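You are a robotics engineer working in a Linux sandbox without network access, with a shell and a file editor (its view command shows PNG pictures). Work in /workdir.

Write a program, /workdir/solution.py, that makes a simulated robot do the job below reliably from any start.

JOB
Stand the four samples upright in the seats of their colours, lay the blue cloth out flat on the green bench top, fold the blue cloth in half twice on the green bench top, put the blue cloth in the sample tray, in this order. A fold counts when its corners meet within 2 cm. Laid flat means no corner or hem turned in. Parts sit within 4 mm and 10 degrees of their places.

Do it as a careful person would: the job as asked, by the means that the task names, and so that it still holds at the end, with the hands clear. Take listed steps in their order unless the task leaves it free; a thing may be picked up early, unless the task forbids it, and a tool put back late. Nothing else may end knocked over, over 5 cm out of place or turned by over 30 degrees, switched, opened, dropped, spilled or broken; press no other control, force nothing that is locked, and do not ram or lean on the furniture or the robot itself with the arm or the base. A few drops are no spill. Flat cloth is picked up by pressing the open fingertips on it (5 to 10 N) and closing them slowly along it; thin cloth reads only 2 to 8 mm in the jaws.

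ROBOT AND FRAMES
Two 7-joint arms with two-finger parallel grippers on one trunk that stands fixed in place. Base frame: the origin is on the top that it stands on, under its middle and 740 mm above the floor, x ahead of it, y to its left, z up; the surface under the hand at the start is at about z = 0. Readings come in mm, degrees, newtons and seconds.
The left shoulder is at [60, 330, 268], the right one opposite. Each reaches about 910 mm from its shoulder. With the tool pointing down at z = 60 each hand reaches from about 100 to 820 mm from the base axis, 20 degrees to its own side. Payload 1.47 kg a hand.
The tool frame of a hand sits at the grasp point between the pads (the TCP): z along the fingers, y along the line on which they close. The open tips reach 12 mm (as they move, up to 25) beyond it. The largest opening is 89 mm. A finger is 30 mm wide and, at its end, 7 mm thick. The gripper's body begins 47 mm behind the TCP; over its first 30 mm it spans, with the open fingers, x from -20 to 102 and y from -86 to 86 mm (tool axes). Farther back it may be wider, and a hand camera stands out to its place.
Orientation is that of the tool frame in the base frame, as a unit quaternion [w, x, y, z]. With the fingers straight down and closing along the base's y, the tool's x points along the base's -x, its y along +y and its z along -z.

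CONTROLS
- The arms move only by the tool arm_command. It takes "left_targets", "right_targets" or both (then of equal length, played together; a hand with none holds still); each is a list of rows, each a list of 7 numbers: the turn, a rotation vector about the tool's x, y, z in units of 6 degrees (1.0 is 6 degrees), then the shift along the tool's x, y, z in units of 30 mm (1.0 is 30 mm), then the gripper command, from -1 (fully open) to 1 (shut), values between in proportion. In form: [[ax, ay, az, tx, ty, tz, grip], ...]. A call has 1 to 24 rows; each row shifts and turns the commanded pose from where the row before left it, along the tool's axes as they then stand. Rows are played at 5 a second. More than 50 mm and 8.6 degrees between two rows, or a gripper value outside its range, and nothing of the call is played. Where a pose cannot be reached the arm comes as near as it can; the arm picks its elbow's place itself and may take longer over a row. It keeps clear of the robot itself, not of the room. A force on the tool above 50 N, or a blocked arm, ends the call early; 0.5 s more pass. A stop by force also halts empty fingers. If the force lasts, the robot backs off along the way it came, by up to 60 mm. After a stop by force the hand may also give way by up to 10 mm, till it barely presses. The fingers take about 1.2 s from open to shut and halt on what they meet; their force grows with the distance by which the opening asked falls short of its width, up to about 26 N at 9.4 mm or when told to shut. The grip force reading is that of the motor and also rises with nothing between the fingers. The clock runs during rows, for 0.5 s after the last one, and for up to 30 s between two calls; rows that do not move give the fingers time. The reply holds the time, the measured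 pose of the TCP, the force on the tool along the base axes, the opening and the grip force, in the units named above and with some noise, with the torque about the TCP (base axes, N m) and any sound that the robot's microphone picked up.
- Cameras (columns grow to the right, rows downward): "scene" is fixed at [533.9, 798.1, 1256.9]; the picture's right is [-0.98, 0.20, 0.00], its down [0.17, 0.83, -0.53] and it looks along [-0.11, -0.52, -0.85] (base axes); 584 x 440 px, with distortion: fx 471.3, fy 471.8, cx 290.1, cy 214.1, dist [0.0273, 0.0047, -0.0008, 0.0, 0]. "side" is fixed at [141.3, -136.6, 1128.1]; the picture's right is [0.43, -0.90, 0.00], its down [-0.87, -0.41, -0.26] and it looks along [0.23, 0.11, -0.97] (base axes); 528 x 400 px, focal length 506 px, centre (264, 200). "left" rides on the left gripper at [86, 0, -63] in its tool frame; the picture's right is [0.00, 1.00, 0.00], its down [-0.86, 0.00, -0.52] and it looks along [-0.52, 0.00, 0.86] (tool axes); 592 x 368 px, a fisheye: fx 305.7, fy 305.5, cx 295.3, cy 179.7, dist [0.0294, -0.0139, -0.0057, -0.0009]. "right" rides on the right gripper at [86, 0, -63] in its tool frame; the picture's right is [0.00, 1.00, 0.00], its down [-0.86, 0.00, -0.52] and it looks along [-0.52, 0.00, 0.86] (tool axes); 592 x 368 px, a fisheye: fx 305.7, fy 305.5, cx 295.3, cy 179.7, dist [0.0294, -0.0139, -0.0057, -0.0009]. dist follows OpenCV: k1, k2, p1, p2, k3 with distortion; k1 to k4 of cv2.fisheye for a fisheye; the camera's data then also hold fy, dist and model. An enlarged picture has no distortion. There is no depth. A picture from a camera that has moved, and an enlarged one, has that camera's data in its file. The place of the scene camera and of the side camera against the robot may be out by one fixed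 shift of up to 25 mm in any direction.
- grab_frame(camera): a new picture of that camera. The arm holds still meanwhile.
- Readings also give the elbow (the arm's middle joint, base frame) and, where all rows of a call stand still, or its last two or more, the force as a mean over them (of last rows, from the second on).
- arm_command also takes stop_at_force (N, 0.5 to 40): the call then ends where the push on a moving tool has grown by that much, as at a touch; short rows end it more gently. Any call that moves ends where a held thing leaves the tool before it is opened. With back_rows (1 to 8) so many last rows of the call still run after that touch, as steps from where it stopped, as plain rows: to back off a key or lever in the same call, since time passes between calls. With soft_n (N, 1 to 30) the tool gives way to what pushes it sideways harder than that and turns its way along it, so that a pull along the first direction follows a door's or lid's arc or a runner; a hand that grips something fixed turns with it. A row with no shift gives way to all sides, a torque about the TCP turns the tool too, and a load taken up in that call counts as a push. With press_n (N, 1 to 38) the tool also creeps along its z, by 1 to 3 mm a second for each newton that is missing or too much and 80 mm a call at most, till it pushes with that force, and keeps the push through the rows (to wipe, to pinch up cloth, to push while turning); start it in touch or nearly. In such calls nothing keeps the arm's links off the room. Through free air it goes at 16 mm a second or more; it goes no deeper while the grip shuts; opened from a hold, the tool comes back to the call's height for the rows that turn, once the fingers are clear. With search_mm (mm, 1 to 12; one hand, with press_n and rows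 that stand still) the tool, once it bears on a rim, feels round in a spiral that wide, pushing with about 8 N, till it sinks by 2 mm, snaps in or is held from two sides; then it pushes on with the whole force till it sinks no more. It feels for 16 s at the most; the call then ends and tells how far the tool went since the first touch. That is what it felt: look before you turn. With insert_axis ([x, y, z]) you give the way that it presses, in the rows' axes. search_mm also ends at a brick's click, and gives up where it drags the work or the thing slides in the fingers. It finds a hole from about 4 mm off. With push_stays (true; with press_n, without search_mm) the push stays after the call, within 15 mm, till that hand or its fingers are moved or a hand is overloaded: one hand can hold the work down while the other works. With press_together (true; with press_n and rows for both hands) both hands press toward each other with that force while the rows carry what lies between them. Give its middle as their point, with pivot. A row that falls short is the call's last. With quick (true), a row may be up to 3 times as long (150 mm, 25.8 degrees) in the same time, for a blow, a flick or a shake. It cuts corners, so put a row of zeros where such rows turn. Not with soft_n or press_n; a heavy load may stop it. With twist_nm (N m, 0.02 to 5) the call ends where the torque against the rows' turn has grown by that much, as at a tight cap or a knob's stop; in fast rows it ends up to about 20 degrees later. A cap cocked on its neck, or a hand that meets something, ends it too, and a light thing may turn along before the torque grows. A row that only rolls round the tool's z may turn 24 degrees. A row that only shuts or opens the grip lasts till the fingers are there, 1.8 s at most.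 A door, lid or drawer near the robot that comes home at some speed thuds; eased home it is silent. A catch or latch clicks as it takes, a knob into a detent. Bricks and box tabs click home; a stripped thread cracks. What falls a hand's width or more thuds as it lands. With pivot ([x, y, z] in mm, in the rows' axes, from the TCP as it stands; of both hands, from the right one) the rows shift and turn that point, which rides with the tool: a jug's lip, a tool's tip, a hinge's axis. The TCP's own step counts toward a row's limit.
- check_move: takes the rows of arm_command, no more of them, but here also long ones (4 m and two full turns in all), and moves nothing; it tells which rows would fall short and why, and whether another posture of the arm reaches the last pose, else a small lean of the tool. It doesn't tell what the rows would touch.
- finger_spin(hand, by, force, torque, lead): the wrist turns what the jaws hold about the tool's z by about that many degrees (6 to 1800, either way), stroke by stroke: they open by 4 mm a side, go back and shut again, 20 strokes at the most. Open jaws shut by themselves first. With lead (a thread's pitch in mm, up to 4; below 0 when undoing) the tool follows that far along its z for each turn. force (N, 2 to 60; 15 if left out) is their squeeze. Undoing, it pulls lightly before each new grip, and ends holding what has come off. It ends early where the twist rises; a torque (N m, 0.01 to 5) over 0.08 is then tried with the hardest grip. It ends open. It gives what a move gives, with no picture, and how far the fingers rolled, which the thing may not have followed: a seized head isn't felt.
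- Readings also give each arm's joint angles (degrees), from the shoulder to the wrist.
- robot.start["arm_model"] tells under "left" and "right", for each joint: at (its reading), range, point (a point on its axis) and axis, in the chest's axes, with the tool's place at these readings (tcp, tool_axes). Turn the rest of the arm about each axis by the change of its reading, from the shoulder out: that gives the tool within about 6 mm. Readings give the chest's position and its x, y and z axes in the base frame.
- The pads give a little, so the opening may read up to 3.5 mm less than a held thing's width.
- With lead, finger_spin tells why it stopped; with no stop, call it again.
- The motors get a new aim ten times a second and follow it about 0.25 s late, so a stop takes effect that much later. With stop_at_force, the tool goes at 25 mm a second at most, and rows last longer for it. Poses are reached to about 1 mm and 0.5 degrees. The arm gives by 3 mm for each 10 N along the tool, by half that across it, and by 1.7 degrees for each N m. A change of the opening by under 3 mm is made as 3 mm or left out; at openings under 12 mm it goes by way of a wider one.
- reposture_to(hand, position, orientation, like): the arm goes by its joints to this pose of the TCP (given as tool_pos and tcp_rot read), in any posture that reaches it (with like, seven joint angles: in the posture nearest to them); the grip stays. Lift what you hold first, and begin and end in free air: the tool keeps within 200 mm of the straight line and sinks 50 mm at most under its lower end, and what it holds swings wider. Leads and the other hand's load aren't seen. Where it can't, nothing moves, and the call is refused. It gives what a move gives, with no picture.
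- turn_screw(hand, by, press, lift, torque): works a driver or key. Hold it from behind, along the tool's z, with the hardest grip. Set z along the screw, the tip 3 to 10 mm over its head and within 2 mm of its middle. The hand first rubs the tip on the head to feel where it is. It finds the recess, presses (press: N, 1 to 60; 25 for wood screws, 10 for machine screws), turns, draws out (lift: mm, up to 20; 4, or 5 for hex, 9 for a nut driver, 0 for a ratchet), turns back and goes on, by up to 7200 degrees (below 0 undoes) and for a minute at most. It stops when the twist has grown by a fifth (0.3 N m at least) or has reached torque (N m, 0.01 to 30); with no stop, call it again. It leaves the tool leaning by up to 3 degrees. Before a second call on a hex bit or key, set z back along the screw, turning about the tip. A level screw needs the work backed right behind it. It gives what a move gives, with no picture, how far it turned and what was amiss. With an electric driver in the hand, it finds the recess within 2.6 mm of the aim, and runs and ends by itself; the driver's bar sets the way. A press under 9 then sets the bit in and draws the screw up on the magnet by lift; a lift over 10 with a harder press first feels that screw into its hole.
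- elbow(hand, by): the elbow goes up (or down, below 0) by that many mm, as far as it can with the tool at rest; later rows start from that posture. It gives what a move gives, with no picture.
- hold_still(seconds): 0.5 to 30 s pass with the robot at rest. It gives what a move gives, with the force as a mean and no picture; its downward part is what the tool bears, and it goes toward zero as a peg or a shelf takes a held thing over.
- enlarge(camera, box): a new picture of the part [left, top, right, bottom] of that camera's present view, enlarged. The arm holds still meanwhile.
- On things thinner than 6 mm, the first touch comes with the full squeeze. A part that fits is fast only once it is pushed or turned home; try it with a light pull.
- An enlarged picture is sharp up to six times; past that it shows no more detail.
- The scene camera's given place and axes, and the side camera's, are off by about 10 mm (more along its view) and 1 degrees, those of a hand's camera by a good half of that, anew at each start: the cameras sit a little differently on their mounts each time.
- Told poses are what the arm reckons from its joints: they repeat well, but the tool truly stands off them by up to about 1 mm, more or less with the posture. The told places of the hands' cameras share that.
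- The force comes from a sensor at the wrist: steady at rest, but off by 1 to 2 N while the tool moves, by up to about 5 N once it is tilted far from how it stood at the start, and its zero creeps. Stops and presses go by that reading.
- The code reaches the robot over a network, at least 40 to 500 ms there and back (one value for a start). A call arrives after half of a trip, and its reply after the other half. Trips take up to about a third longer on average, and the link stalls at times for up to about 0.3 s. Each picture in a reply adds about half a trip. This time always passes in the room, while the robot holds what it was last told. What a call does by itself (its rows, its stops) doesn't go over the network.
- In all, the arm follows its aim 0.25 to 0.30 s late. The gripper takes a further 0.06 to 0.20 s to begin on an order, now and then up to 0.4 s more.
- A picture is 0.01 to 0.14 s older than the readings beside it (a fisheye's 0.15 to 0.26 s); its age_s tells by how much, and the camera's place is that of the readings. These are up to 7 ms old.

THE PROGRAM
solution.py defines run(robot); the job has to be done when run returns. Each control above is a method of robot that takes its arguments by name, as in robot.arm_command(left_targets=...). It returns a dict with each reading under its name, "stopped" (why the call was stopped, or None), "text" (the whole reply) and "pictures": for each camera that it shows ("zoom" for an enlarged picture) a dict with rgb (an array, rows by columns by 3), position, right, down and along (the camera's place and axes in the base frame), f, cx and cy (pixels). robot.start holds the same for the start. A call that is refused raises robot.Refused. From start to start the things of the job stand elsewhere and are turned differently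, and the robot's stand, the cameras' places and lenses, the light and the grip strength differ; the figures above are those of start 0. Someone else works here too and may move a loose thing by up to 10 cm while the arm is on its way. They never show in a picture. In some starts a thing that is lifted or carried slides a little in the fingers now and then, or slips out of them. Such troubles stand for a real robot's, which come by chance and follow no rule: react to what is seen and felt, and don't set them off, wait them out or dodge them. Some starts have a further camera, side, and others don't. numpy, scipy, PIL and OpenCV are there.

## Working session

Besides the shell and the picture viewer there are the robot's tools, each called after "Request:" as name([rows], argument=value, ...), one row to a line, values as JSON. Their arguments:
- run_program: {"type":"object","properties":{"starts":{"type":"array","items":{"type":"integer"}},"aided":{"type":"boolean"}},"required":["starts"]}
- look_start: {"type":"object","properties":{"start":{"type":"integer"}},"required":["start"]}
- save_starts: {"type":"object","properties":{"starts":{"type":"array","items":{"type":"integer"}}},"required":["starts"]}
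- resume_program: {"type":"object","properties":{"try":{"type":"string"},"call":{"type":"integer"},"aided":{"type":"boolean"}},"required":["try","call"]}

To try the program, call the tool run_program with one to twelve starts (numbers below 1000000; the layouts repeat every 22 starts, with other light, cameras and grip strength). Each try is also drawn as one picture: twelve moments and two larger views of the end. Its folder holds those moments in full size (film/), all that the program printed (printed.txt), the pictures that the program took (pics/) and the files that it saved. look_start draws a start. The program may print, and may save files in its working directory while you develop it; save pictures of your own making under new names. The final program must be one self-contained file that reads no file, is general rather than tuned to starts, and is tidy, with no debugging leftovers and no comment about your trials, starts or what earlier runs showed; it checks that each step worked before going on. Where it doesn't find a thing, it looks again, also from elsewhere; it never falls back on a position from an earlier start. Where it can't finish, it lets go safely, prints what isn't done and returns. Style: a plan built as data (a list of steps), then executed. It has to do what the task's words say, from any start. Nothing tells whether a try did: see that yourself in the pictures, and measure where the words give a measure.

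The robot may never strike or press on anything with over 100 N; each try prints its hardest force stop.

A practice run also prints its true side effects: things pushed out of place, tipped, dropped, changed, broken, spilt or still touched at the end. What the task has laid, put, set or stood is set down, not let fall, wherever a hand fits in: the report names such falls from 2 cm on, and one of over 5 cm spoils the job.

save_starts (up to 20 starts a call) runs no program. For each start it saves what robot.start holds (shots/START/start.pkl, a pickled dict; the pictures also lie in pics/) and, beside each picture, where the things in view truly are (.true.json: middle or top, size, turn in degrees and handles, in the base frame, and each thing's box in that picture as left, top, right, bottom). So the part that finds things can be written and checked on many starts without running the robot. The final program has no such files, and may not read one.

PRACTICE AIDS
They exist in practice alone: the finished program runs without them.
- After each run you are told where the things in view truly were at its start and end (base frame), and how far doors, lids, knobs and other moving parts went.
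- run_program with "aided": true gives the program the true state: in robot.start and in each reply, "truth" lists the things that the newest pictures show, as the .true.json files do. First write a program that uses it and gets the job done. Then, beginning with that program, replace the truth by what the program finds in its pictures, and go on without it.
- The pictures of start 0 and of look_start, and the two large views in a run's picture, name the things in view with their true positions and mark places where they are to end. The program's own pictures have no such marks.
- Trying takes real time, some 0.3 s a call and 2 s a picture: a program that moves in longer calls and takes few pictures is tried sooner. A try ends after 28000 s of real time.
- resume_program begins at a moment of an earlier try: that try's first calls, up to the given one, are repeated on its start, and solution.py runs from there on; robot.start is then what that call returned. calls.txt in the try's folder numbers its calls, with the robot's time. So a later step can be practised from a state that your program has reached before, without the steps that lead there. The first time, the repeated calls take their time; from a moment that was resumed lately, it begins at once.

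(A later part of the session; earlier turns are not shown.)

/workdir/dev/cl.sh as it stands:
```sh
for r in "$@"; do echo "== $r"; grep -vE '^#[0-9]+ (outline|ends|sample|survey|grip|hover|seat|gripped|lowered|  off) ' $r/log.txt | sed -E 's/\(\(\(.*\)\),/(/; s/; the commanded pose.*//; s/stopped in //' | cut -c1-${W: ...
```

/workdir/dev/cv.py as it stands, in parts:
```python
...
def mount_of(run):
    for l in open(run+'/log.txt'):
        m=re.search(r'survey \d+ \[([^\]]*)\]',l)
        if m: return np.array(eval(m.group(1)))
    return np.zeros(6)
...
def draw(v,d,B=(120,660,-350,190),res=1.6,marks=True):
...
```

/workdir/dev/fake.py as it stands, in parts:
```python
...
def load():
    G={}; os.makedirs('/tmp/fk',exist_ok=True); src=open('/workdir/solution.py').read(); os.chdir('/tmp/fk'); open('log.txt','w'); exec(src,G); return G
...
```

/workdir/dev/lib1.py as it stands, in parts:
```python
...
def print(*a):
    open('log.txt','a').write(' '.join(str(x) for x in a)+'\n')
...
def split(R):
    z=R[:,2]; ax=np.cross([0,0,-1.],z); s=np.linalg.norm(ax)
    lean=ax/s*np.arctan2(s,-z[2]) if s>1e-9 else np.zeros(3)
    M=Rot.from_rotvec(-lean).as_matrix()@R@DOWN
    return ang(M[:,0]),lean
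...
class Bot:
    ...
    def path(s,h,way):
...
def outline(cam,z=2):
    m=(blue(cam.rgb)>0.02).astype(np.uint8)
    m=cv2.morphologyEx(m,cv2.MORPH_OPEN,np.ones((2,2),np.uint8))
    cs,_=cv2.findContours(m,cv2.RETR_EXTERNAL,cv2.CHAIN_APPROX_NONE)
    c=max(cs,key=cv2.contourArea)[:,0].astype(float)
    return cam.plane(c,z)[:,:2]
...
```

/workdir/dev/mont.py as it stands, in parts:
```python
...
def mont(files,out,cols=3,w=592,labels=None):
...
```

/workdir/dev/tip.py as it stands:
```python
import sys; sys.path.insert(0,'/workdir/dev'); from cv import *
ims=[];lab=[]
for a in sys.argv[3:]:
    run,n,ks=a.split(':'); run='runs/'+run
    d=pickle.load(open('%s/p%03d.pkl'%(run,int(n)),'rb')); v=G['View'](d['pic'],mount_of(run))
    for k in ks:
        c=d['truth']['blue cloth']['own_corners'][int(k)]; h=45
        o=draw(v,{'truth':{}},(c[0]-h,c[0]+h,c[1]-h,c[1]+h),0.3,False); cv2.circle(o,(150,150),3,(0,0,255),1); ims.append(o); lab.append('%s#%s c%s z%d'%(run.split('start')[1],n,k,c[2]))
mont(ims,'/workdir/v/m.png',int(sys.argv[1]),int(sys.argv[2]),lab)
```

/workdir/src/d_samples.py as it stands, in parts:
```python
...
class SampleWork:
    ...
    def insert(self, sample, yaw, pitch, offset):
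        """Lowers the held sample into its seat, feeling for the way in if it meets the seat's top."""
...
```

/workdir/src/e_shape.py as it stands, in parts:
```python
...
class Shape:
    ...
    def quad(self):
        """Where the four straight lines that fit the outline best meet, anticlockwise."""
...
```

```bash
cd /workdir && W=170 sh dev/cl.sh runs/042_* | grep -vE 'laid|dragged' | sed -E 's/,\[[-0-9,]*\],/ /g'; python dev/cv.py 10 196 runs/042_*
```

```text
== runs/042_start1
#22 look 0.27 (0.28,61.0)
#27 pinched t60 ([203,-96,28] 2.9)
#36 look 0.28 (0.26,49.0)
#36 DRAG 2@2
#41 pinched t92 ([447,-174,26] 0.80)
#48 pinched t103 ([454,-176,26] 1.90)
#57 look 0.54 (0.52,24.0)
#57 ENDS 435 0@3 2@12
#62 pinched t137 ([339,-28,28] 4.8) ([574,-277,26] 1.90)
#64 stretched t144 ([371,152,410] 1.60) ([370,-292,409] 2.9)
#73 look 0.60 (0.57,16.0)
#73 HEM 259 (True,False) 1@2 2@107
#78 pinched t170 ([392,-39,26] 2.4) ([537,-208,27] 7.6)
#88 look 0.82 (0.77,35.0)
#88 HEM 293 (True,True) 0@6 1@4
#90   TEXT t: 200.0 left_tool_pos: [199.2, 119.3, 94.9] left_tcp_rot: [0.0, 1.0, 0.031, 0.002] left_wrist_force: [0.0, 0.0, -0.1] left_ft_torque: [0.01, 0.01, -0.01] left
#91   TEXT t: 201.4 left_tool_pos: [199.5, 118.8, 95.0] left_tcp_rot: [-0.001, 1.0, 0.029, -0.001] left_wrist_force: [0.1, -0.1, -0.1] left_ft_torque: [0.02, 0.03, -0.01]
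#92   TEXT t: 202.3 left_tool_pos: [199.5, 118.8, 94.0] left_tcp_rot: [-0.001, 1.0, 0.029, -0.001] left_wrist_force: [0.1, -0.1, -0.1] left_ft_torque: [0.02, 0.03, -0.01]
#93   TEXT t: 203.2 left_tool_pos: [199.6, 118.8, 94.1] left_tcp_rot: [-0.001, 1.0, 0.029, -0.001] left_wrist_force: [0.2, -0.1, -0.2] left_ft_torque: [0.02, 0.03, -0.01]
#94   TEXT t: 204.1 left_tool_pos: [199.8, 122.8, 93.9] left_tcp_rot: [-0.001, 1.0, 0.03, 0.0] left_wrist_force: [0.1, -0.2, -0.3] left_ft_torque: [0.04, 0.02, -0.01] lef
#95   TEXT t: 205.0 left_tool_pos: [198.5, 137.1, 99.6] left_tcp_rot: [0.004, 0.999, 0.034, -0.002] left_wrist_force: [-0.2, -0.1, -0.2] left_ft_torque: [0.01, -0.01, 0.0
#96   TEXT t: 206.3 left_tool_pos: [199.0, 130.3, 98.7] left_tcp_rot: [0.002, 0.999, 0.032, -0.001] left_wrist_force: [0.1, 0.0, -0.2] left_ft_torque: [0.01, 0.02, -0.01]
#97   TEXT t: 207.8 left_tool_pos: [199.1, 122.8, 95.6] left_tcp_rot: [0.002, 0.999, 0.032, -0.001] left_wrist_force: [0.1, 0.1, -0.2] left_ft_torque: [-0.01, 0.02, 0.0] 
#98   TEXT t: 208.7 left_tool_pos: [199.3, 120.6, 94.3] left_tcp_rot: [-0.002, 0.999, 0.032, 0.002] left_wrist_force: [0.2, 0.0, -0.2] left_ft_torque: [0.0, 0.03, -0.01] 
#99   TEXT t: 209.6 left_tool_pos: [199.6, 115.5, 94.2] left_tcp_rot: [0.002, 0.999, 0.032, -0.001] left_wrist_force: [0.3, -0.1, 0.0] left_ft_torque: [0.01, 0.03, -0.02]
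#100   TEXT t: 210.5 left_tool_pos: [200.1, 119.8, 93.5] left_tcp_rot: [0.002, 0.999, 0.032, -0.001] left_wrist_force: [0.1, 0.0, -0.2] left_ft_torque: [0.0, 0.0, -0.01] 
#101   TEXT t: 211.9 left_tool_pos: [198.0, 133.6, 100.3] left_tcp_rot: [0.002, 0.999, 0.032, -0.001] left_wrist_force: [0.1, -0.3, -0.2] left_ft_torque: [0.04, 0.02, -0.
#102   TEXT t: 213.2 left_tool_pos: [199.2, 127.6, 98.2] left_tcp_rot: [0.001, 0.999, 0.032, -0.002] left_wrist_force: [0.1, 0.0, -0.2] left_ft_torque: [0.0, 0.03, -0.01]
#103   TEXT t: 214.7 left_tool_pos: [199.5, 112.4, 92.7] left_tcp_rot: [-0.002, 1.0, 0.028, 0.002] left_wrist_force: [0.3, 0.1, -0.2] left_ft_torque: [-0.02, 0.05, -0.02]
#104   TEXT t: 215.6 left_tool_pos: [200.2, 113.5, 92.9] left_tcp_rot: [0.002, 0.999, 0.032, -0.001] left_wrist_force: [0.0, 0.1, -0.3] left_ft_torque: [-0.01, 0.01, -0.0
#105   TEXT t: 216.5 left_tool_pos: [200.1, 113.7, 93.1] left_tcp_rot: [-0.002, 0.999, 0.032, 0.002] left_wrist_force: [0.1, -0.1, -0.2] left_ft_torque: [0.02, 0.02, -0.0
#106   TEXT t: 217.9 left_tool_pos: [199.7, 120.8, 92.6] left_tcp_rot: [-0.001, 0.999, 0.032, 0.002] left_wrist_force: [0.3, -0.1, -0.1] left_ft_torque: [0.02, 0.04, -0.0
#107   TEXT t: 219.4 left_tool_pos: [198.7, 131.5, 100.5] left_tcp_rot: [-0.002, 0.999, 0.032, 0.002] left_wrist_force: [0.2, -0.1, -0.3] left_ft_torque: [0.01, 0.04, -0.
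#108   TEXT t: 220.3 left_tool_pos: [199.1, 132.4, 134.5] left_tcp_rot: [0.0, 0.999, 0.033, 0.003] left_wrist_force: [0.1, -0.7, 0.2] left_ft_torque: [0.1, 0.01, 0.01] le
#114 look 0.81 (0.77,35.0)
#114 HEM 293 (True,True) 0@6 1@4
#116   TEXT t: 239.0 left_tool_pos: [199.4, 120.0, 95.8] left_tcp_rot: [0.0, 1.0, 0.03, -0.002] left_wrist_force: [0.5, 0.0, -0.1] left_ft_torque: [-0.01, 0.08, -0.01] le
#117   TEXT t: 240.4 left_tool_pos: [199.0, 119.1, 94.8] left_tcp_rot: [0.0, 0.999, 0.033, -0.002] left_wrist_force: [0.3, -0.2, -0.3] left_ft_torque: [0.03, 0.06, -0.01]
#118   TEXT t: 241.3 left_tool_pos: [199.8, 118.5, 94.5] left_tcp_rot: [0.0, 0.999, 0.033, -0.002] left_wrist_force: [-0.3, -0.1, 0.4] left_ft_torque: [0.01, -0.03, 0.0] 
#119   TEXT t: 242.3 left_tool_pos: [199.6, 119.0, 94.3] left_tcp_rot: [-0.003, 1.0, 0.029, 0.002] left_wrist_force: [0.0, -0.1, -0.3] left_ft_torque: [0.02, 0.01, -0.01]
#120   TEXT t: 243.4 left_tool_pos: [198.9, 126.6, 93.6] left_tcp_rot: [-0.003, 1.0, 0.029, 0.001] left_wrist_force: [0.2, 0.0, -0.2] left_ft_torque: [0.0, 0.03, -0.01] l
#121   TEXT t: 244.3 left_tool_pos: [198.0, 137.0, 99.9] left_tcp_rot: [-0.003, 1.0, 0.029, 0.002] left_wrist_force: [0.1, -0.2, -0.3] left_ft_torque: [0.03, 0.02, -0.01]
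#122   TEXT t: 245.4 left_tool_pos: [198.9, 133.6, 98.7] left_tcp_rot: [-0.004, 1.0, 0.029, 0.001] left_wrist_force: [0.3, -0.2, 0.0] left_ft_torque: [0.03, 0.06, -0.01] 
#123   TEXT t: 246.8 left_tool_pos: [199.1, 124.9, 96.3] left_tcp_rot: [0.002, 1.0, 0.031, 0.002] left_wrist_force: [0.2, 0.0, -0.2] left_ft_torque: [0.02, 0.03, -0.01] l
#124   TEXT t: 247.8 left_tool_pos: [199.8, 120.6, 95.1] left_tcp_rot: [0.002, 1.0, 0.031, 0.001] left_wrist_force: [0.3, 0.0, 0.0] left_ft_torque: [0.01, 0.06, -0.01] le
#125   TEXT t: 248.7 left_tool_pos: [199.3, 118.0, 94.0] left_tcp_rot: [0.002, 1.0, 0.031, 0.002] left_wrist_force: [0.2, -0.1, -0.1] left_ft_torque: [0.03, 0.04, -0.01] 
#126   TEXT t: 249.6 left_tool_pos: [198.5, 121.7, 94.1] left_tcp_rot: [0.002, 1.0, 0.031, 0.002] left_wrist_force: [0.3, 0.1, -0.2] left_ft_torque: [-0.01, 0.05, -0.01] 
#127   TEXT t: 251.0 left_tool_pos: [199.0, 136.3, 100.5] left_tcp_rot: [-0.001, 1.0, 0.031, -0.002] left_wrist_force: [0.1, 0.0, -0.4] left_ft_torque: [0.0, 0.02, -0.01]
#128   TEXT t: 252.5 left_tool_pos: [198.8, 132.4, 99.1] left_tcp_rot: [-0.001, 1.0, 0.031, -0.002] left_wrist_force: [0.3, 0.0, -0.2] left_ft_torque: [0.01, 0.05, -0.01]
#129   TEXT t: 253.9 left_tool_pos: [200.2, 113.2, 93.8] left_tcp_rot: [0.002, 1.0, 0.031, 0.002] left_wrist_force: [0.3, 0.0, -0.3] left_ft_torque: [0.0, 0.05, -0.01] le
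#130   TEXT t: 254.9 left_tool_pos: [200.1, 113.2, 92.1] left_tcp_rot: [0.002, 1.0, 0.031, 0.001] left_wrist_force: [0.1, 0.1, -0.2] left_ft_torque: [-0.01, 0.03, -0.01] 
#131   TEXT t: 255.8 left_tool_pos: [199.8, 112.4, 93.3] left_tcp_rot: [-0.004, 1.0, 0.031, 0.001] left_wrist_force: [0.3, 0.1, -0.2] left_ft_torque: [-0.01, 0.05, -0.01]
#132   TEXT t: 257.2 left_tool_pos: [199.3, 115.9, 93.3] left_tcp_rot: [-0.004, 1.0, 0.031, 0.001] left_wrist_force: [0.2, 0.1, -0.1] left_ft_torque: [-0.01, 0.03, -0.01]
#133   TEXT t: 258.7 left_tool_pos: [198.6, 130.6, 99.9] left_tcp_rot: [-0.004, 1.0, 0.031, 0.001] left_wrist_force: [0.3, -0.1, -0.1] left_ft_torque: [0.02, 0.05, -0.01]
#134   TEXT t: 259.6 left_tool_pos: [199.5, 131.2, 133.2] left_tcp_rot: [-0.003, 1.0, 0.031, 0.002] left_wrist_force: [0.2, -0.1, 0.0] left_ft_torque: [0.01, 0.03, -0.01]
#140 look 0.81 (0.77,35.0)
#140 HEM 293 (True,True) 0@6 1@4
#142   TEXT t: 278.0 left_tool_pos: [199.6, 117.0, 95.1] left_tcp_rot: [0.002, 0.999, 0.033, -0.001] left_wrist_force: [0.0, 0.2, -0.2] left_ft_torque: [-0.01, 0.01, 0.0]
#143   TEXT t: 279.4 left_tool_pos: [199.5, 117.0, 94.3] left_tcp_rot: [0.0, 0.999, 0.033, 0.002] left_wrist_force: [0.4, 0.1, 0.0] left_ft_torque: [-0.01, 0.07, 0.0] lef
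#144   TEXT t: 280.4 left_tool_pos: [199.6, 117.0, 94.3] left_tcp_rot: [0.0, 0.999, 0.033, 0.002] left_wrist_force: [0.3, 0.1, -0.1] left_ft_torque: [-0.01, 0.05, -0.01] 
#145   TEXT t: 281.3 left_tool_pos: [198.9, 117.8, 94.2] left_tcp_rot: [0.0, 0.999, 0.038, 0.002] left_wrist_force: [0.3, 0.2, -0.1] left_ft_torque: [-0.01, 0.05, -0.01] 
#146   TEXT t: 282.2 left_tool_pos: [199.1, 121.4, 94.2] left_tcp_rot: [0.001, 0.999, 0.037, 0.002] left_wrist_force: [0.2, 0.2, 0.0] left_ft_torque: [-0.03, 0.05, -0.01]
#147   TEXT t: 283.1 left_tool_pos: [196.9, 136.4, 100.1] left_tcp_rot: [0.001, 0.999, 0.037, 0.002] left_wrist_force: [0.4, 0.0, 0.0] left_ft_torque: [0.01, 0.07, 0.0] l
#148   TEXT t: 284.3 left_tool_pos: [198.4, 132.5, 99.0] left_tcp_rot: [0.0, 0.999, 0.038, 0.002] left_wrist_force: [0.3, -0.1, 0.0] left_ft_torque: [0.02, 0.06, -0.01] l
#149   TEXT t: 285.7 left_tool_pos: [198.9, 123.4, 96.5] left_tcp_rot: [0.003, 0.999, 0.033, -0.003] left_wrist_force: [0.2, 0.3, -0.1] left_ft_torque: [-0.03, 0.05, -0.0
#150   TEXT t: 286.6 left_tool_pos: [199.0, 119.1, 94.7] left_tcp_rot: [-0.002, 0.999, 0.033, 0.0] left_wrist_force: [0.3, 0.1, -0.1] left_ft_torque: [-0.02, 0.06, -0.01]
#151   TEXT t: 287.6 left_tool_pos: [200.0, 117.1, 94.9] left_tcp_rot: [-0.001, 0.999, 0.033, 0.0] left_wrist_force: [0.4, 0.1, 0.1] left_ft_torque: [-0.02, 0.06, -0.01] 
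#152   TEXT t: 288.5 left_tool_pos: [199.3, 120.5, 94.6] left_tcp_rot: [-0.001, 0.999, 0.033, 0.0] left_wrist_force: [0.4, 0.0, -0.1] left_ft_torque: [0.02, 0.06, -0.01] 
#153   TEXT t: 289.9 left_tool_pos: [198.6, 135.4, 99.9] left_tcp_rot: [-0.001, 0.999, 0.035, 0.0] left_wrist_force: [0.5, 0.1, -0.2] left_ft_torque: [0.01, 0.08, -0.01] 
#154   TEXT t: 291.0 left_tool_pos: [199.2, 132.0, 98.7] left_tcp_rot: [-0.001, 0.999, 0.035, 0.0] left_wrist_force: [0.2, -0.1, 0.1] left_ft_torque: [0.02, 0.05, -0.01] 
#155   TEXT t: 292.4 left_tool_pos: [200.5, 111.7, 93.2] left_tcp_rot: [-0.001, 0.999, 0.035, 0.0] left_wrist_force: [0.2, -0.1, -0.1] left_ft_torque: [0.03, 0.03, -0.01]
#156   TEXT t: 293.4 left_tool_pos: [199.6, 111.1, 93.2] left_tcp_rot: [-0.001, 0.999, 0.035, 0.0] left_wrist_force: [0.1, -0.1, 0.0] left_ft_torque: [0.03, 0.02, -0.01] 
#157   TEXT t: 294.3 left_tool_pos: [200.5, 112.0, 92.0] left_tcp_rot: [0.003, 0.999, 0.035, -0.003] left_wrist_force: [0.2, -0.1, -0.1] left_ft_torque: [0.01, 0.03, -0.0
#158   TEXT t: 295.4 left_tool_pos: [199.5, 119.8, 92.3] left_tcp_rot: [0.005, 0.999, 0.036, 0.0] left_wrist_force: [0.0, 0.0, -0.3] left_ft_torque: [0.01, 0.01, -0.01] l
#159   TEXT t: 296.8 left_tool_pos: [199.4, 129.7, 100.1] left_tcp_rot: [0.005, 0.999, 0.035, 0.0] left_wrist_force: [0.2, 0.0, -0.1] left_ft_torque: [0.0, 0.03, -0.02] l
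#160   TEXT t: 297.8 left_tool_pos: [199.5, 130.4, 134.0] left_tcp_rot: [0.006, 0.999, 0.036, 0.001] left_wrist_force: [0.4, 0.0, -0.2] left_ft_torque: [0.01, 0.07, -0.02
#166 look 0.81 (0.77,35.0)
#166 DRAG 3@3
#171 pinched t319 ([442,-142,26] 1.90)
#180 look 0.60 (0.57,30.0)
#180 HEM 254 (True,False) 1@5 2@92
#186 pinched t354 ([374,67,26] 2.4) ([342,-149,26] 1.90)
#197 look 0.85 (0.81,32.0)
#197 HEM 284 (False,True) 3@65 0@5
#202 pinched t388 ([441,117,26] 10.8) ([453,-129,26] 1.90)
#209 pinched t399 ([435,117,26] 10.3)
#216 pinched t410 ([428,116,26] 10.3)
#218 CRASH Traceback (most recent call last):
  File "solution.py", line 1184, in run
    try: _run(_Proxy(robot))
         ~~~~^^^^^^^^^^^^^^^
  File "solution.py", line 1137, in trial
    cw.spread(); LOG('FLAT')
    ~~~~~~~~~^^
  File "solution.py", line 1072, in spread
    raise Failure('the cloth does not lie flat')
<run_path>.Failure: the cloth does not lie flat

#218 END real 927
== runs/042_start3
#22 look 0.22 (0.23,67.0)
#27 pinched t60 ([190,-12,28] 2.3)
#36 look 0.22 (0.20,69.0)
#36 DRAG 2@2
#41 pinched t90 ([439,-176,28] 1.60)
#50 look 0.34 (0.34,32.0)
#50 ENDS 441 0@2 2@53
#55 pinched t121 ([318,23,27] 1.60) ([517,-272,27] 2.9)
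#57 stretched t127 ([369,154,409] 2.0) ([369,-294,410] 2.3)
#66 look 0.56 (0.54,30.0)
#66 HEM 302 (False,True) 0@3 1@1
#71 pinched t155 ([576,83,26] 2.9) ([389,-104,26] 2.0)
#81 look 0.94 (0.90,19.0)
#81 quad [271,397,319,354] [0.97,8.6,12.6,5.8] [0,0,0,0] 6.4 (0@33,1@7,2@11,3@5) -90.9
#81 HEM 308 (True,True) 2@1 3@2
#86 pinched t188 ([495,127,26] 2.0) ([529,-146,26] 2.0)
#96 look 1.02 (0.97,13.0)
#96 quad [309,389,311,384] [0.65,3.0,9.8,5.8] [0.00,0.00,0.00,3.1] 8.9 (0@5,1@1,2@7,3@4) -91.0
#106 look 1.02 (0.97,13.0)
#106 quad [309,389,310,385] [1.45,2.9,9.4,5.3] [0.00,0.00,0.00,1.76] 8.5 (0@5,1@1,2@7,3@3) -91.0
#106 HEM 309 (True,True) 0@7 1@1
#111 pinched t238 ([247,134,26] 2.0) ([239,-142,26] 2.3)
#121 look 0.98 (0.94,12.0)
#121 quad [308,375,311,371] [6.5,8.4,3.2,0.43] [0,0,0,0] 5.4 (0@5,1@7,2@17,3@14) -90.8
#121 FLAT
#126 pinched t270 ([209,121,26] 2.0) ([205,-157,26] 2.0)
#128 folded t276 ([523,109,33] 2.0) ([523,-169,32] 2.0)
#140 look 0.53 (0.51,16.0)
#140 FOLD 1 [196,316,197,313] [1.01,12.0,11.4,2.3] ([51.0,-11.0,5.0],[20.0,7.0,11.0])
#146 pinched t310 ([549,-145,26] 4.0) ([385,-131,26] 4.3)
#147 folded t315 ([571,86,29] 3.2) ([406,91,33] 4.3)
#155   TEXT t: 330.4 left_tool_pos: [555.8, 90.1, 225.5] left_tcp_rot: [-0.012, 0.998, -0.063, 0.011] left_wrist_force: [0.0, 0.2, -0.1] left_ft_torque: [-0.02, 0.0, -0.0
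#161 look 0.28 (0.27,19.0)
#161 FOLD 2 [201,168,202,163] [2.4,8.6,10.8,15.4] [25,35,56,28,41,27]
#161 END real 903
== runs/042_start4
#22 look 0.26 (0.26,66.0)
#27 pinched t67 ([152,-133,28] 2.8)
#36 look 0.20 (0.19,54.0)
#36 DRAG 3@21
#41 pinched t101 ([485,-167,28] 2.1)
#50 look 0.41 (0.39,38.0)
#50 ENDS 335 1@0 3@76
#55 pinched t136 ([408,-47,28] 7.7) ([529,-262,27] 2.8)
#57 stretched t143 ([369,77,408] 3.5) ([370,-216,408] 2.8)
#66 look 0.65 (0.62,37.0)
#66 HEM 272 (True,False) 1@2 2@97
#71 pinched t173 ([425,139,26] 2.1) ([424,-94,26] 5.6)
#81 look 0.89 (0.84,24.0)
#81 HEM 297 (True,True) 0@3 1@4
#87 pinched t213 ([198,109,26] 2.1) ([462,115,26] 2.4)
#97 look 0.98 (0.94,17.0)
#97 quad [311,371,306,377] [3.9,8.5,2.9,0.66] [0.00,15.8,0.00,0.00] 4.8 (2@5,3@8,0@11,1@7) -89.6
#109 look 0.98 (0.93,17.0)
#109 quad [310,370,307,378] [4.1,10.2,3.8,1.47] [0.00,11.2,0.00,0.00] 4.9 (2@5,3@9,0@11,1@8) -89.5
#109 HEM 305 (True,True) 2@2 3@4
#114 pinched t277 ([242,130,26] 2.1) ([247,-143,26] 2.4)
#124 look 1.02 (0.98,16.0)
#124 quad [309,388,313,388] [3.4,15.3,0.55,6.7] [0.00,0.00,0.00,2.2] 8.3 (2@1,3@21,0@1,1@5) -90.6
#134 look 1.03 (0.98,16.0)
#134 quad [310,389,313,389] [3.5,15.8,0.84,5.9] [0,0,0,0] 8.6 (2@1,3@22,0@1,1@4) -90.7
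#134 FLAT
#139 pinched t334 ([206,123,26] 2.1) ([202,-157,26] 2.1)
#141 folded t341 ([537,119,33] 2.1) ([534,-160,32] 2.1)
#153 look 0.53 (0.52,16.0)
#153 FOLD 1 [194,311,200,318] [1.50,2.7,0.83,4.1] ([3.0,-6.0,-11.0],[-7.0,-3.0,-2.0])
#159 pinched t379 ([549,-134,26] 3.1) ([386,-132,25] 3.1)
#160 folded t384 ([550,94,31] 3.1) ([387,98,36] 3.1)
#168   STOPPED row 12 (right hand): the force on the tool passed its limit at 83 N (the readings are from after the stop) (hand on the other arm)
#169   short 18 right [300,-480,330,150] [46,-68,-40,131,-37,107,48]
#174 look 0.27 (0.27,16.0)
#174 FOLD 2 [200,163,193,159] [1.86,2.4,3.8,2.1] [22,17,8,7,22,18]
#174 END real 1012
== runs/042_start7
#22 look 0.29 (0.29,53.0)
#27 pinched t59 ([195,-121,28] 8.1)
#36 look 0.28 (0.26,39.0)
#36 DRAG 3@1
#41 pinched t91 ([440,-154,26] 2.3)
#50 look 0.71 (0.68,53.0)
#50 HEM 310 (False,True) 3@56 0@2
#55 pinched t123 ([461,32,26] 2.3) ([564,-223,26] 2.0)
#65 look 0.75 (0.72,31.0)
#65 HEM 328 (True,True) 3@38 0@7
#70 pinched t157 ([556,118,26] 2.3) ([556,-178,28] 2.3)
#80 look 0.87 (0.84,17.0)
#80 HEM 386 (True,True) 1@28 2@33
#85 pinched t190 ([354,129,26] 2.0) ([359,-224,26] 3.2)
#94 look 0.86 (0.82,31.0)
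#94 HEM 387 (True,True) 1@20 2@24
#99 pinched t223 ([283,119,27] 11.2) ([276,-235,27] 10.8)
#106 pinched t234 ([289,119,26] 9.2) ([283,-235,27] 7.5)
#115 look 0.80 (0.76,33.0)
#115 HEM 392 (True,True) 3@19 0@14
#120 pinched t268 ([459,120,26] 2.0) ([461,-240,28] 2.0)
#130 look 0.93 (0.88,32.0)
#130 quad [393,280,393,281] [14.6,1.99,6.6,3.3] [0,0,0,0] 10.3 (1@11,2@1,3@31,0@9) -89.1
#130 HEM 382 (True,True) 1@2 2@1
#135 pinched t302 ([346,107,26] 2.3) ([344,-242,27] 2.0)
#144 look 1.00 (0.96,33.0)
#144 quad [387,304,396,302] [5.8,3.9,15.2,9.0] [2.7,0.00,0.00,6.3] 7.8 (1@3,2@2,3@28,0@8) -90.2
#144 HEM 301 (True,True) 0@6 1@6
#150 pinched t339 ([265,107,26] 2.3) ([533,113,27] 8.8)
#160 look 1.02 (0.97,28.0)
#160 quad [311,392,308,387] [2.0,12.4,4.5,7.6] [0.00,0.00,2.2,1.31] 10.3 (2@4,3@15,0@6,1@16) -91.5
#170 CRASH Traceback (most recent call last):
  File "solution.py", line 1184, in run
    try: _run(_Proxy(robot))
         ~~~~^^^^^^^^^^^^^^^
  File "solution.py", line 1137, in trial
    cw.spread(); LOG('FLAT')
    ~~~~~~~~~^^
  File "solution.py", line 1072, in spread
    raise Failure('the cloth does not lie flat')
<run_path>.Failure: the cloth does not lie flat

#170 END real 947
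```

View /workdir/v/m.png

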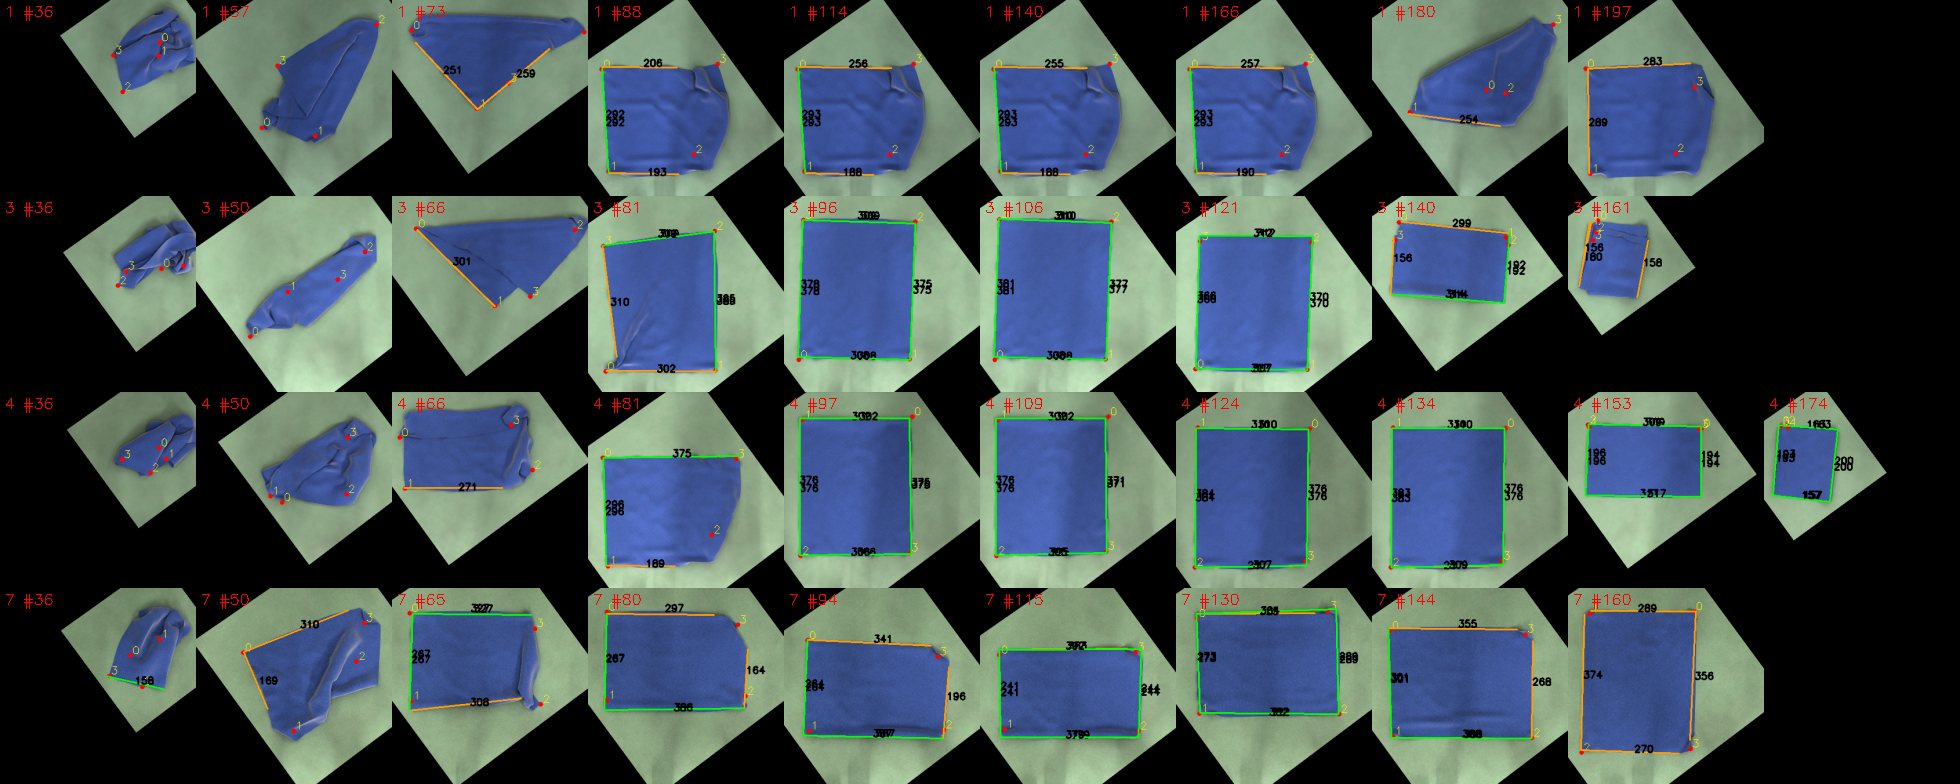

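```bash
cd /workdir && sed -n '88,93p' runs/042_start1/calls.txt | cut -c1-700; echo; sed -n '166,170p' runs/042_start4/calls.txt | cut -c1-600; ls runs/042_start1 | head -30 | tr '\n' ' '; cat dev/kin.py
```

```text
88 191.8 s enlarge
89 197.8 s arm_command
90 200.0 s arm_command
91 201.4 s arm_command
92 202.3 s arm_command
93 203.2 s arm_command

166 396.1 s arm_command
167 397.6 s arm_command
168 400.7 s arm_command
169 406.3 s arm_command
170 407.7 s arm_command
calls.txt film film.png log.txt p006.jpg p006.pkl p009.jpg p009.pkl p012.jpg p012.pkl p016.jpg p016.pkl p020.jpg p020.pkl p022.jpg p022.pkl p034.jpg p034.pkl p036.jpg p036.pkl p055.jpg p055.pkl p057.jpg p057.pkl p071.jpg p071.pkl p073.jpg p073.pkl p086.jpg p086.pkl import sys; sys.path.insert(0,'dev')
from lib1 import *
import builtins; print=builtins.print
from scipy.optimize import least_squares
M=pickle.load(open('shots/0/start.pkl','rb'))['arm_model']['left']
AT=np.array(M['at']); PT=np.array(M['point'])+[0,0,268]; AX=np.array(M['axis']); RG=np.array(M['range'])
def fk(q):
    R=np.eye(3); t=np.zeros(3); pts=[]
    for k in range(7):
        pts.append(R@PT[k]+t)
        Rk=Rot.from_rotvec(AX[k]/np.linalg.norm(AX[k])*np.radians(q[k]-AT[k])).as_matrix()
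        t=R@(PT[k]-Rk@PT[k])+t; R=R@Rk
    return R@(np.array(M['tcp'])+[0,0,268])+t, R@np.array(M['tool_axes']).T, np.array(pts)
def ik(p,R,q0,w=0.01):
    def f(q):
        a,B,_=fk(q); return np.r_[a-p,3*Rot.from_matrix(B@R.T).as_rotvec(degrees=True),w*(q-q0)]
    r=least_squares(f,np.clip(q0,RG[:,0]+3,RG[:,1]-3),bounds=(RG[:,0]+2,RG[:,1]-2)); return r.x,np.linalg.norm(r.fun[:6])
if __name__=='__main__':
    print(fk([-23.5,-91.6,-39.3,178.6,-39.4,92.7,35.5]))
    rng=np.random.default_rng(0); out=[]
    for k in range(60):
        q,e=ik(P3(SH['left']+125*dirv(60),40),ori(240),rng.uniform(RG[:,0],RG[:,1]))
        if e<1:
            P=fk(q)[2]-[60,330,0]; P=P@Rz(-60).T
            out.append((q.round().astype(int).tolist(),P[3].round().tolist(),P[5].round().tolist()))
    for o in sorted(out,key=lambda o:-o[1][2]): print(*o)
```

```bash
cd /workdir && python dev/tip.py 8 240 042_start3:96:0123 042_start3:121:0123 042_start3:140:0123 042_start3:161:0123 042_start4:97:0123 042_start4:134:0123 042_start4:153:0123 042_start4:174:0123 042_start7:144:0123 042_start7:160:0123
```

```text
(no output)
```

View /workdir/v/m.png

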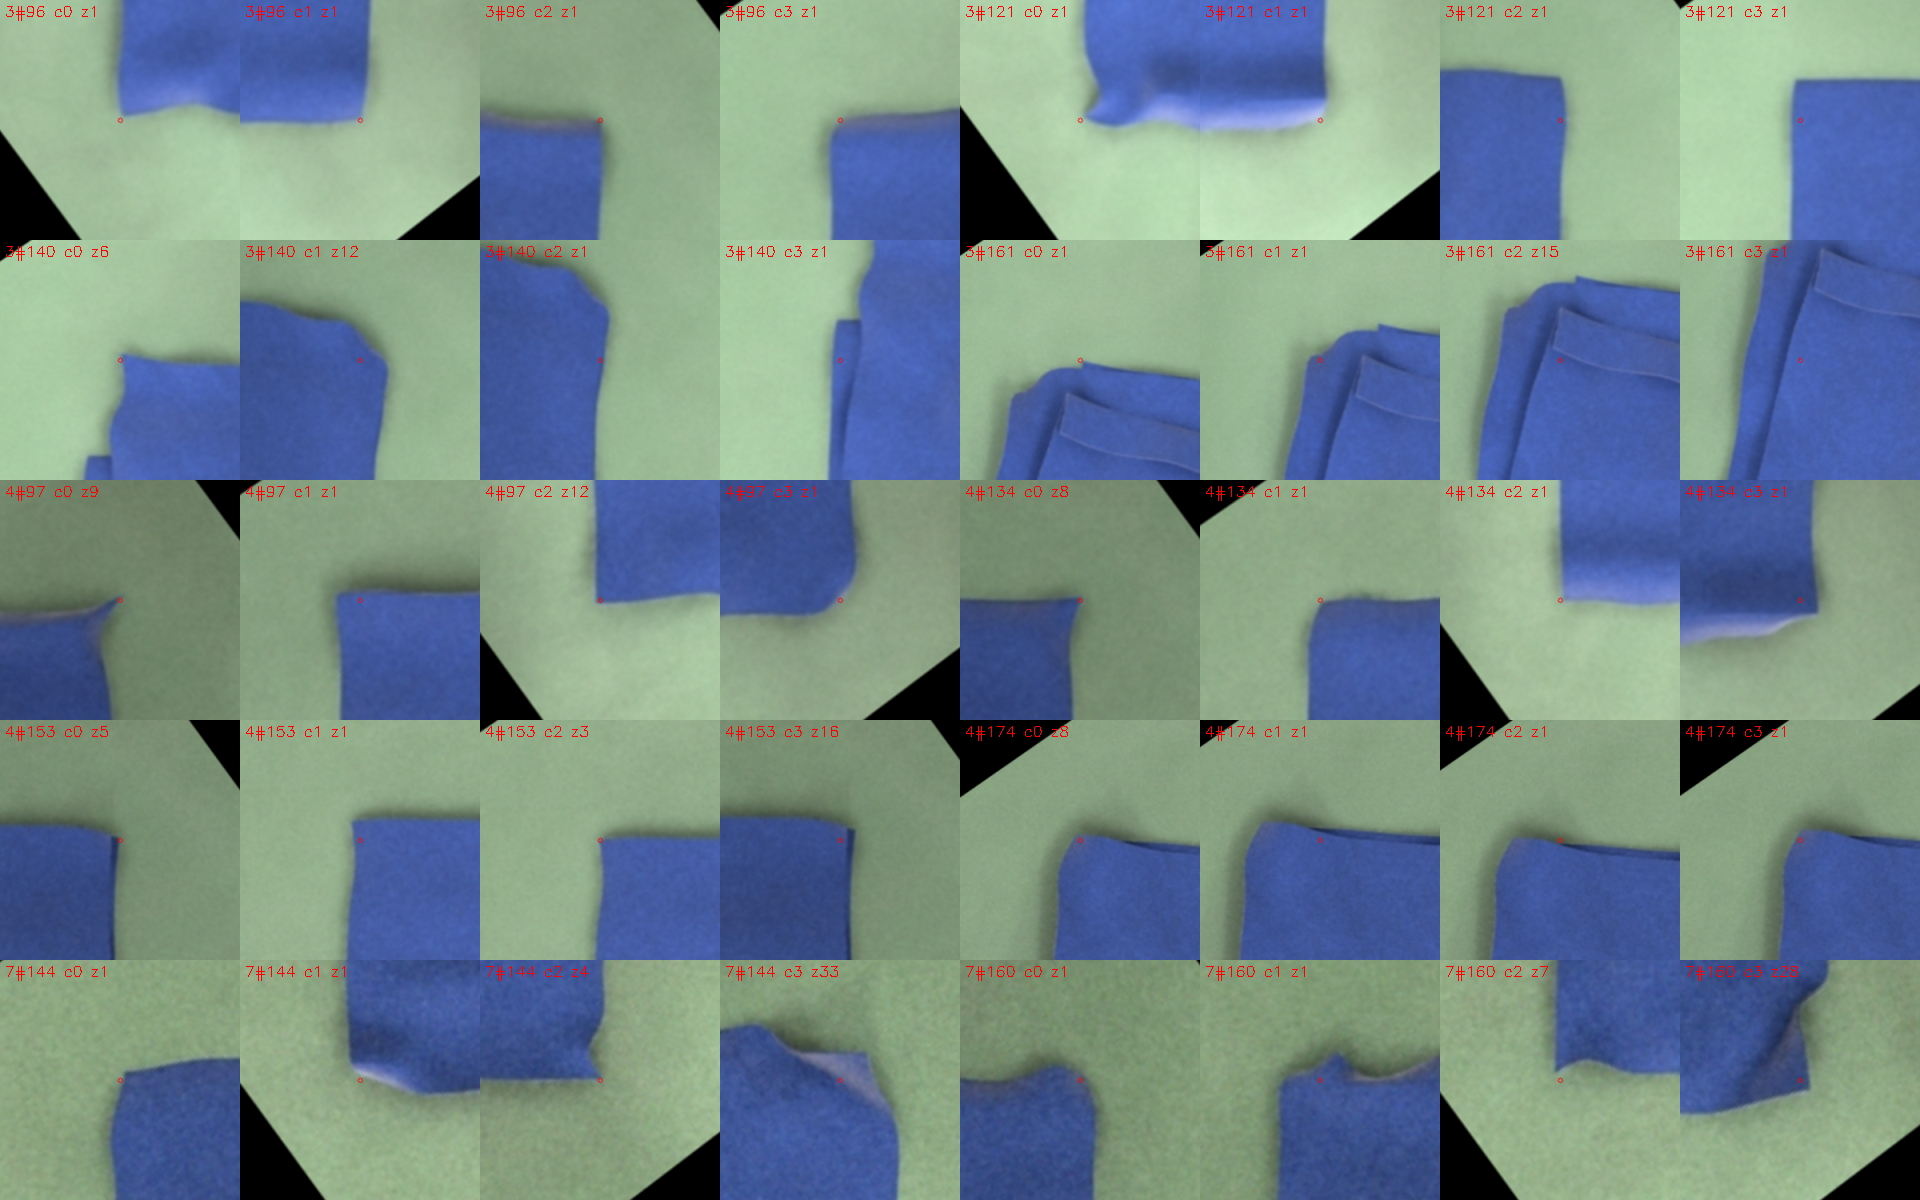

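```bash
cd /workdir && cat > dev/fz.py <<'E'
"""big views of looks: python dev/fz.py cols width run:call ..."""
import sys; sys.path.insert(0,'/workdir/dev'); from cv import *
ims=[];lab=[]
for a in sys.argv[3:]:
    run,n=a.split(':'); run='runs/'+run
    d=pickle.load(open('%s/p%03d.pkl'%(run,int(n)),'rb')); v=G['View'](d['pic'],mount_of(run)); S=G['Shape'](v)
    c=(S.outline.min(0)+S.outline.max(0))/2; h=np.ptp(S.outline,axis=0).max()/2+20
    o=draw(v,d,(c[0]-h,c[0]+h,c[1]-h,c[1]+h),h/350,False); o=np.clip((o.astype(float)-40)*1.4,0,255).astype(np.uint8); ims.append(o); lab.append(a[4:])
    print(a,np.array(d['truth']['blue cloth']['own_corners']).astype(int).tolist(),S.quad().round().astype(int).tolist())
mont(ims,'/workdir/v/m.png',int(sys.argv[1]),int(sys.argv[2]),lab)
E
python dev/fz.py 3 620 042_start3:121 042_start3:140 042_start3:161 042_start4:134 042_start4:153 042_start4:174
```

```text
042_start3:121 [[183, 137, 1], [181, -172, 1], [531, -184, 1], [535, 124, 1]] [[174, -171], [549, -186], [549, 125], [178, 137]]
042_start3:140 [[588, 116, 6], [545, -179, 12], [525, -186, 1], [537, 127, 1]] [[365, -176], [561, -189], [591, 126], [394, 136]]
042_start3:161 [[592, 107, 1], [578, 128, 1], [560, 112, 15], [538, 120, 1]] [[379, 0], [576, -36], [591, 131], [391, 162]]
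042_start4:134 [[560, -179, 8], [562, 131, 1], [176, 138, 1], [193, -167, 1]] [[171, -172], [560, -177], [563, 135], [175, 138]]
042_start4:153 [[560, -179, 5], [563, 132, 1], [570, 135, 3], [557, -173, 16]] [[370, -176], [565, -176], [570, 135], [370, 141]]
042_start4:174 [[567, 143, 8], [562, 123, 1], [568, 127, 1], [565, 145, 1]] [[357, 6], [556, -14], [568, 149], [376, 164]]
```

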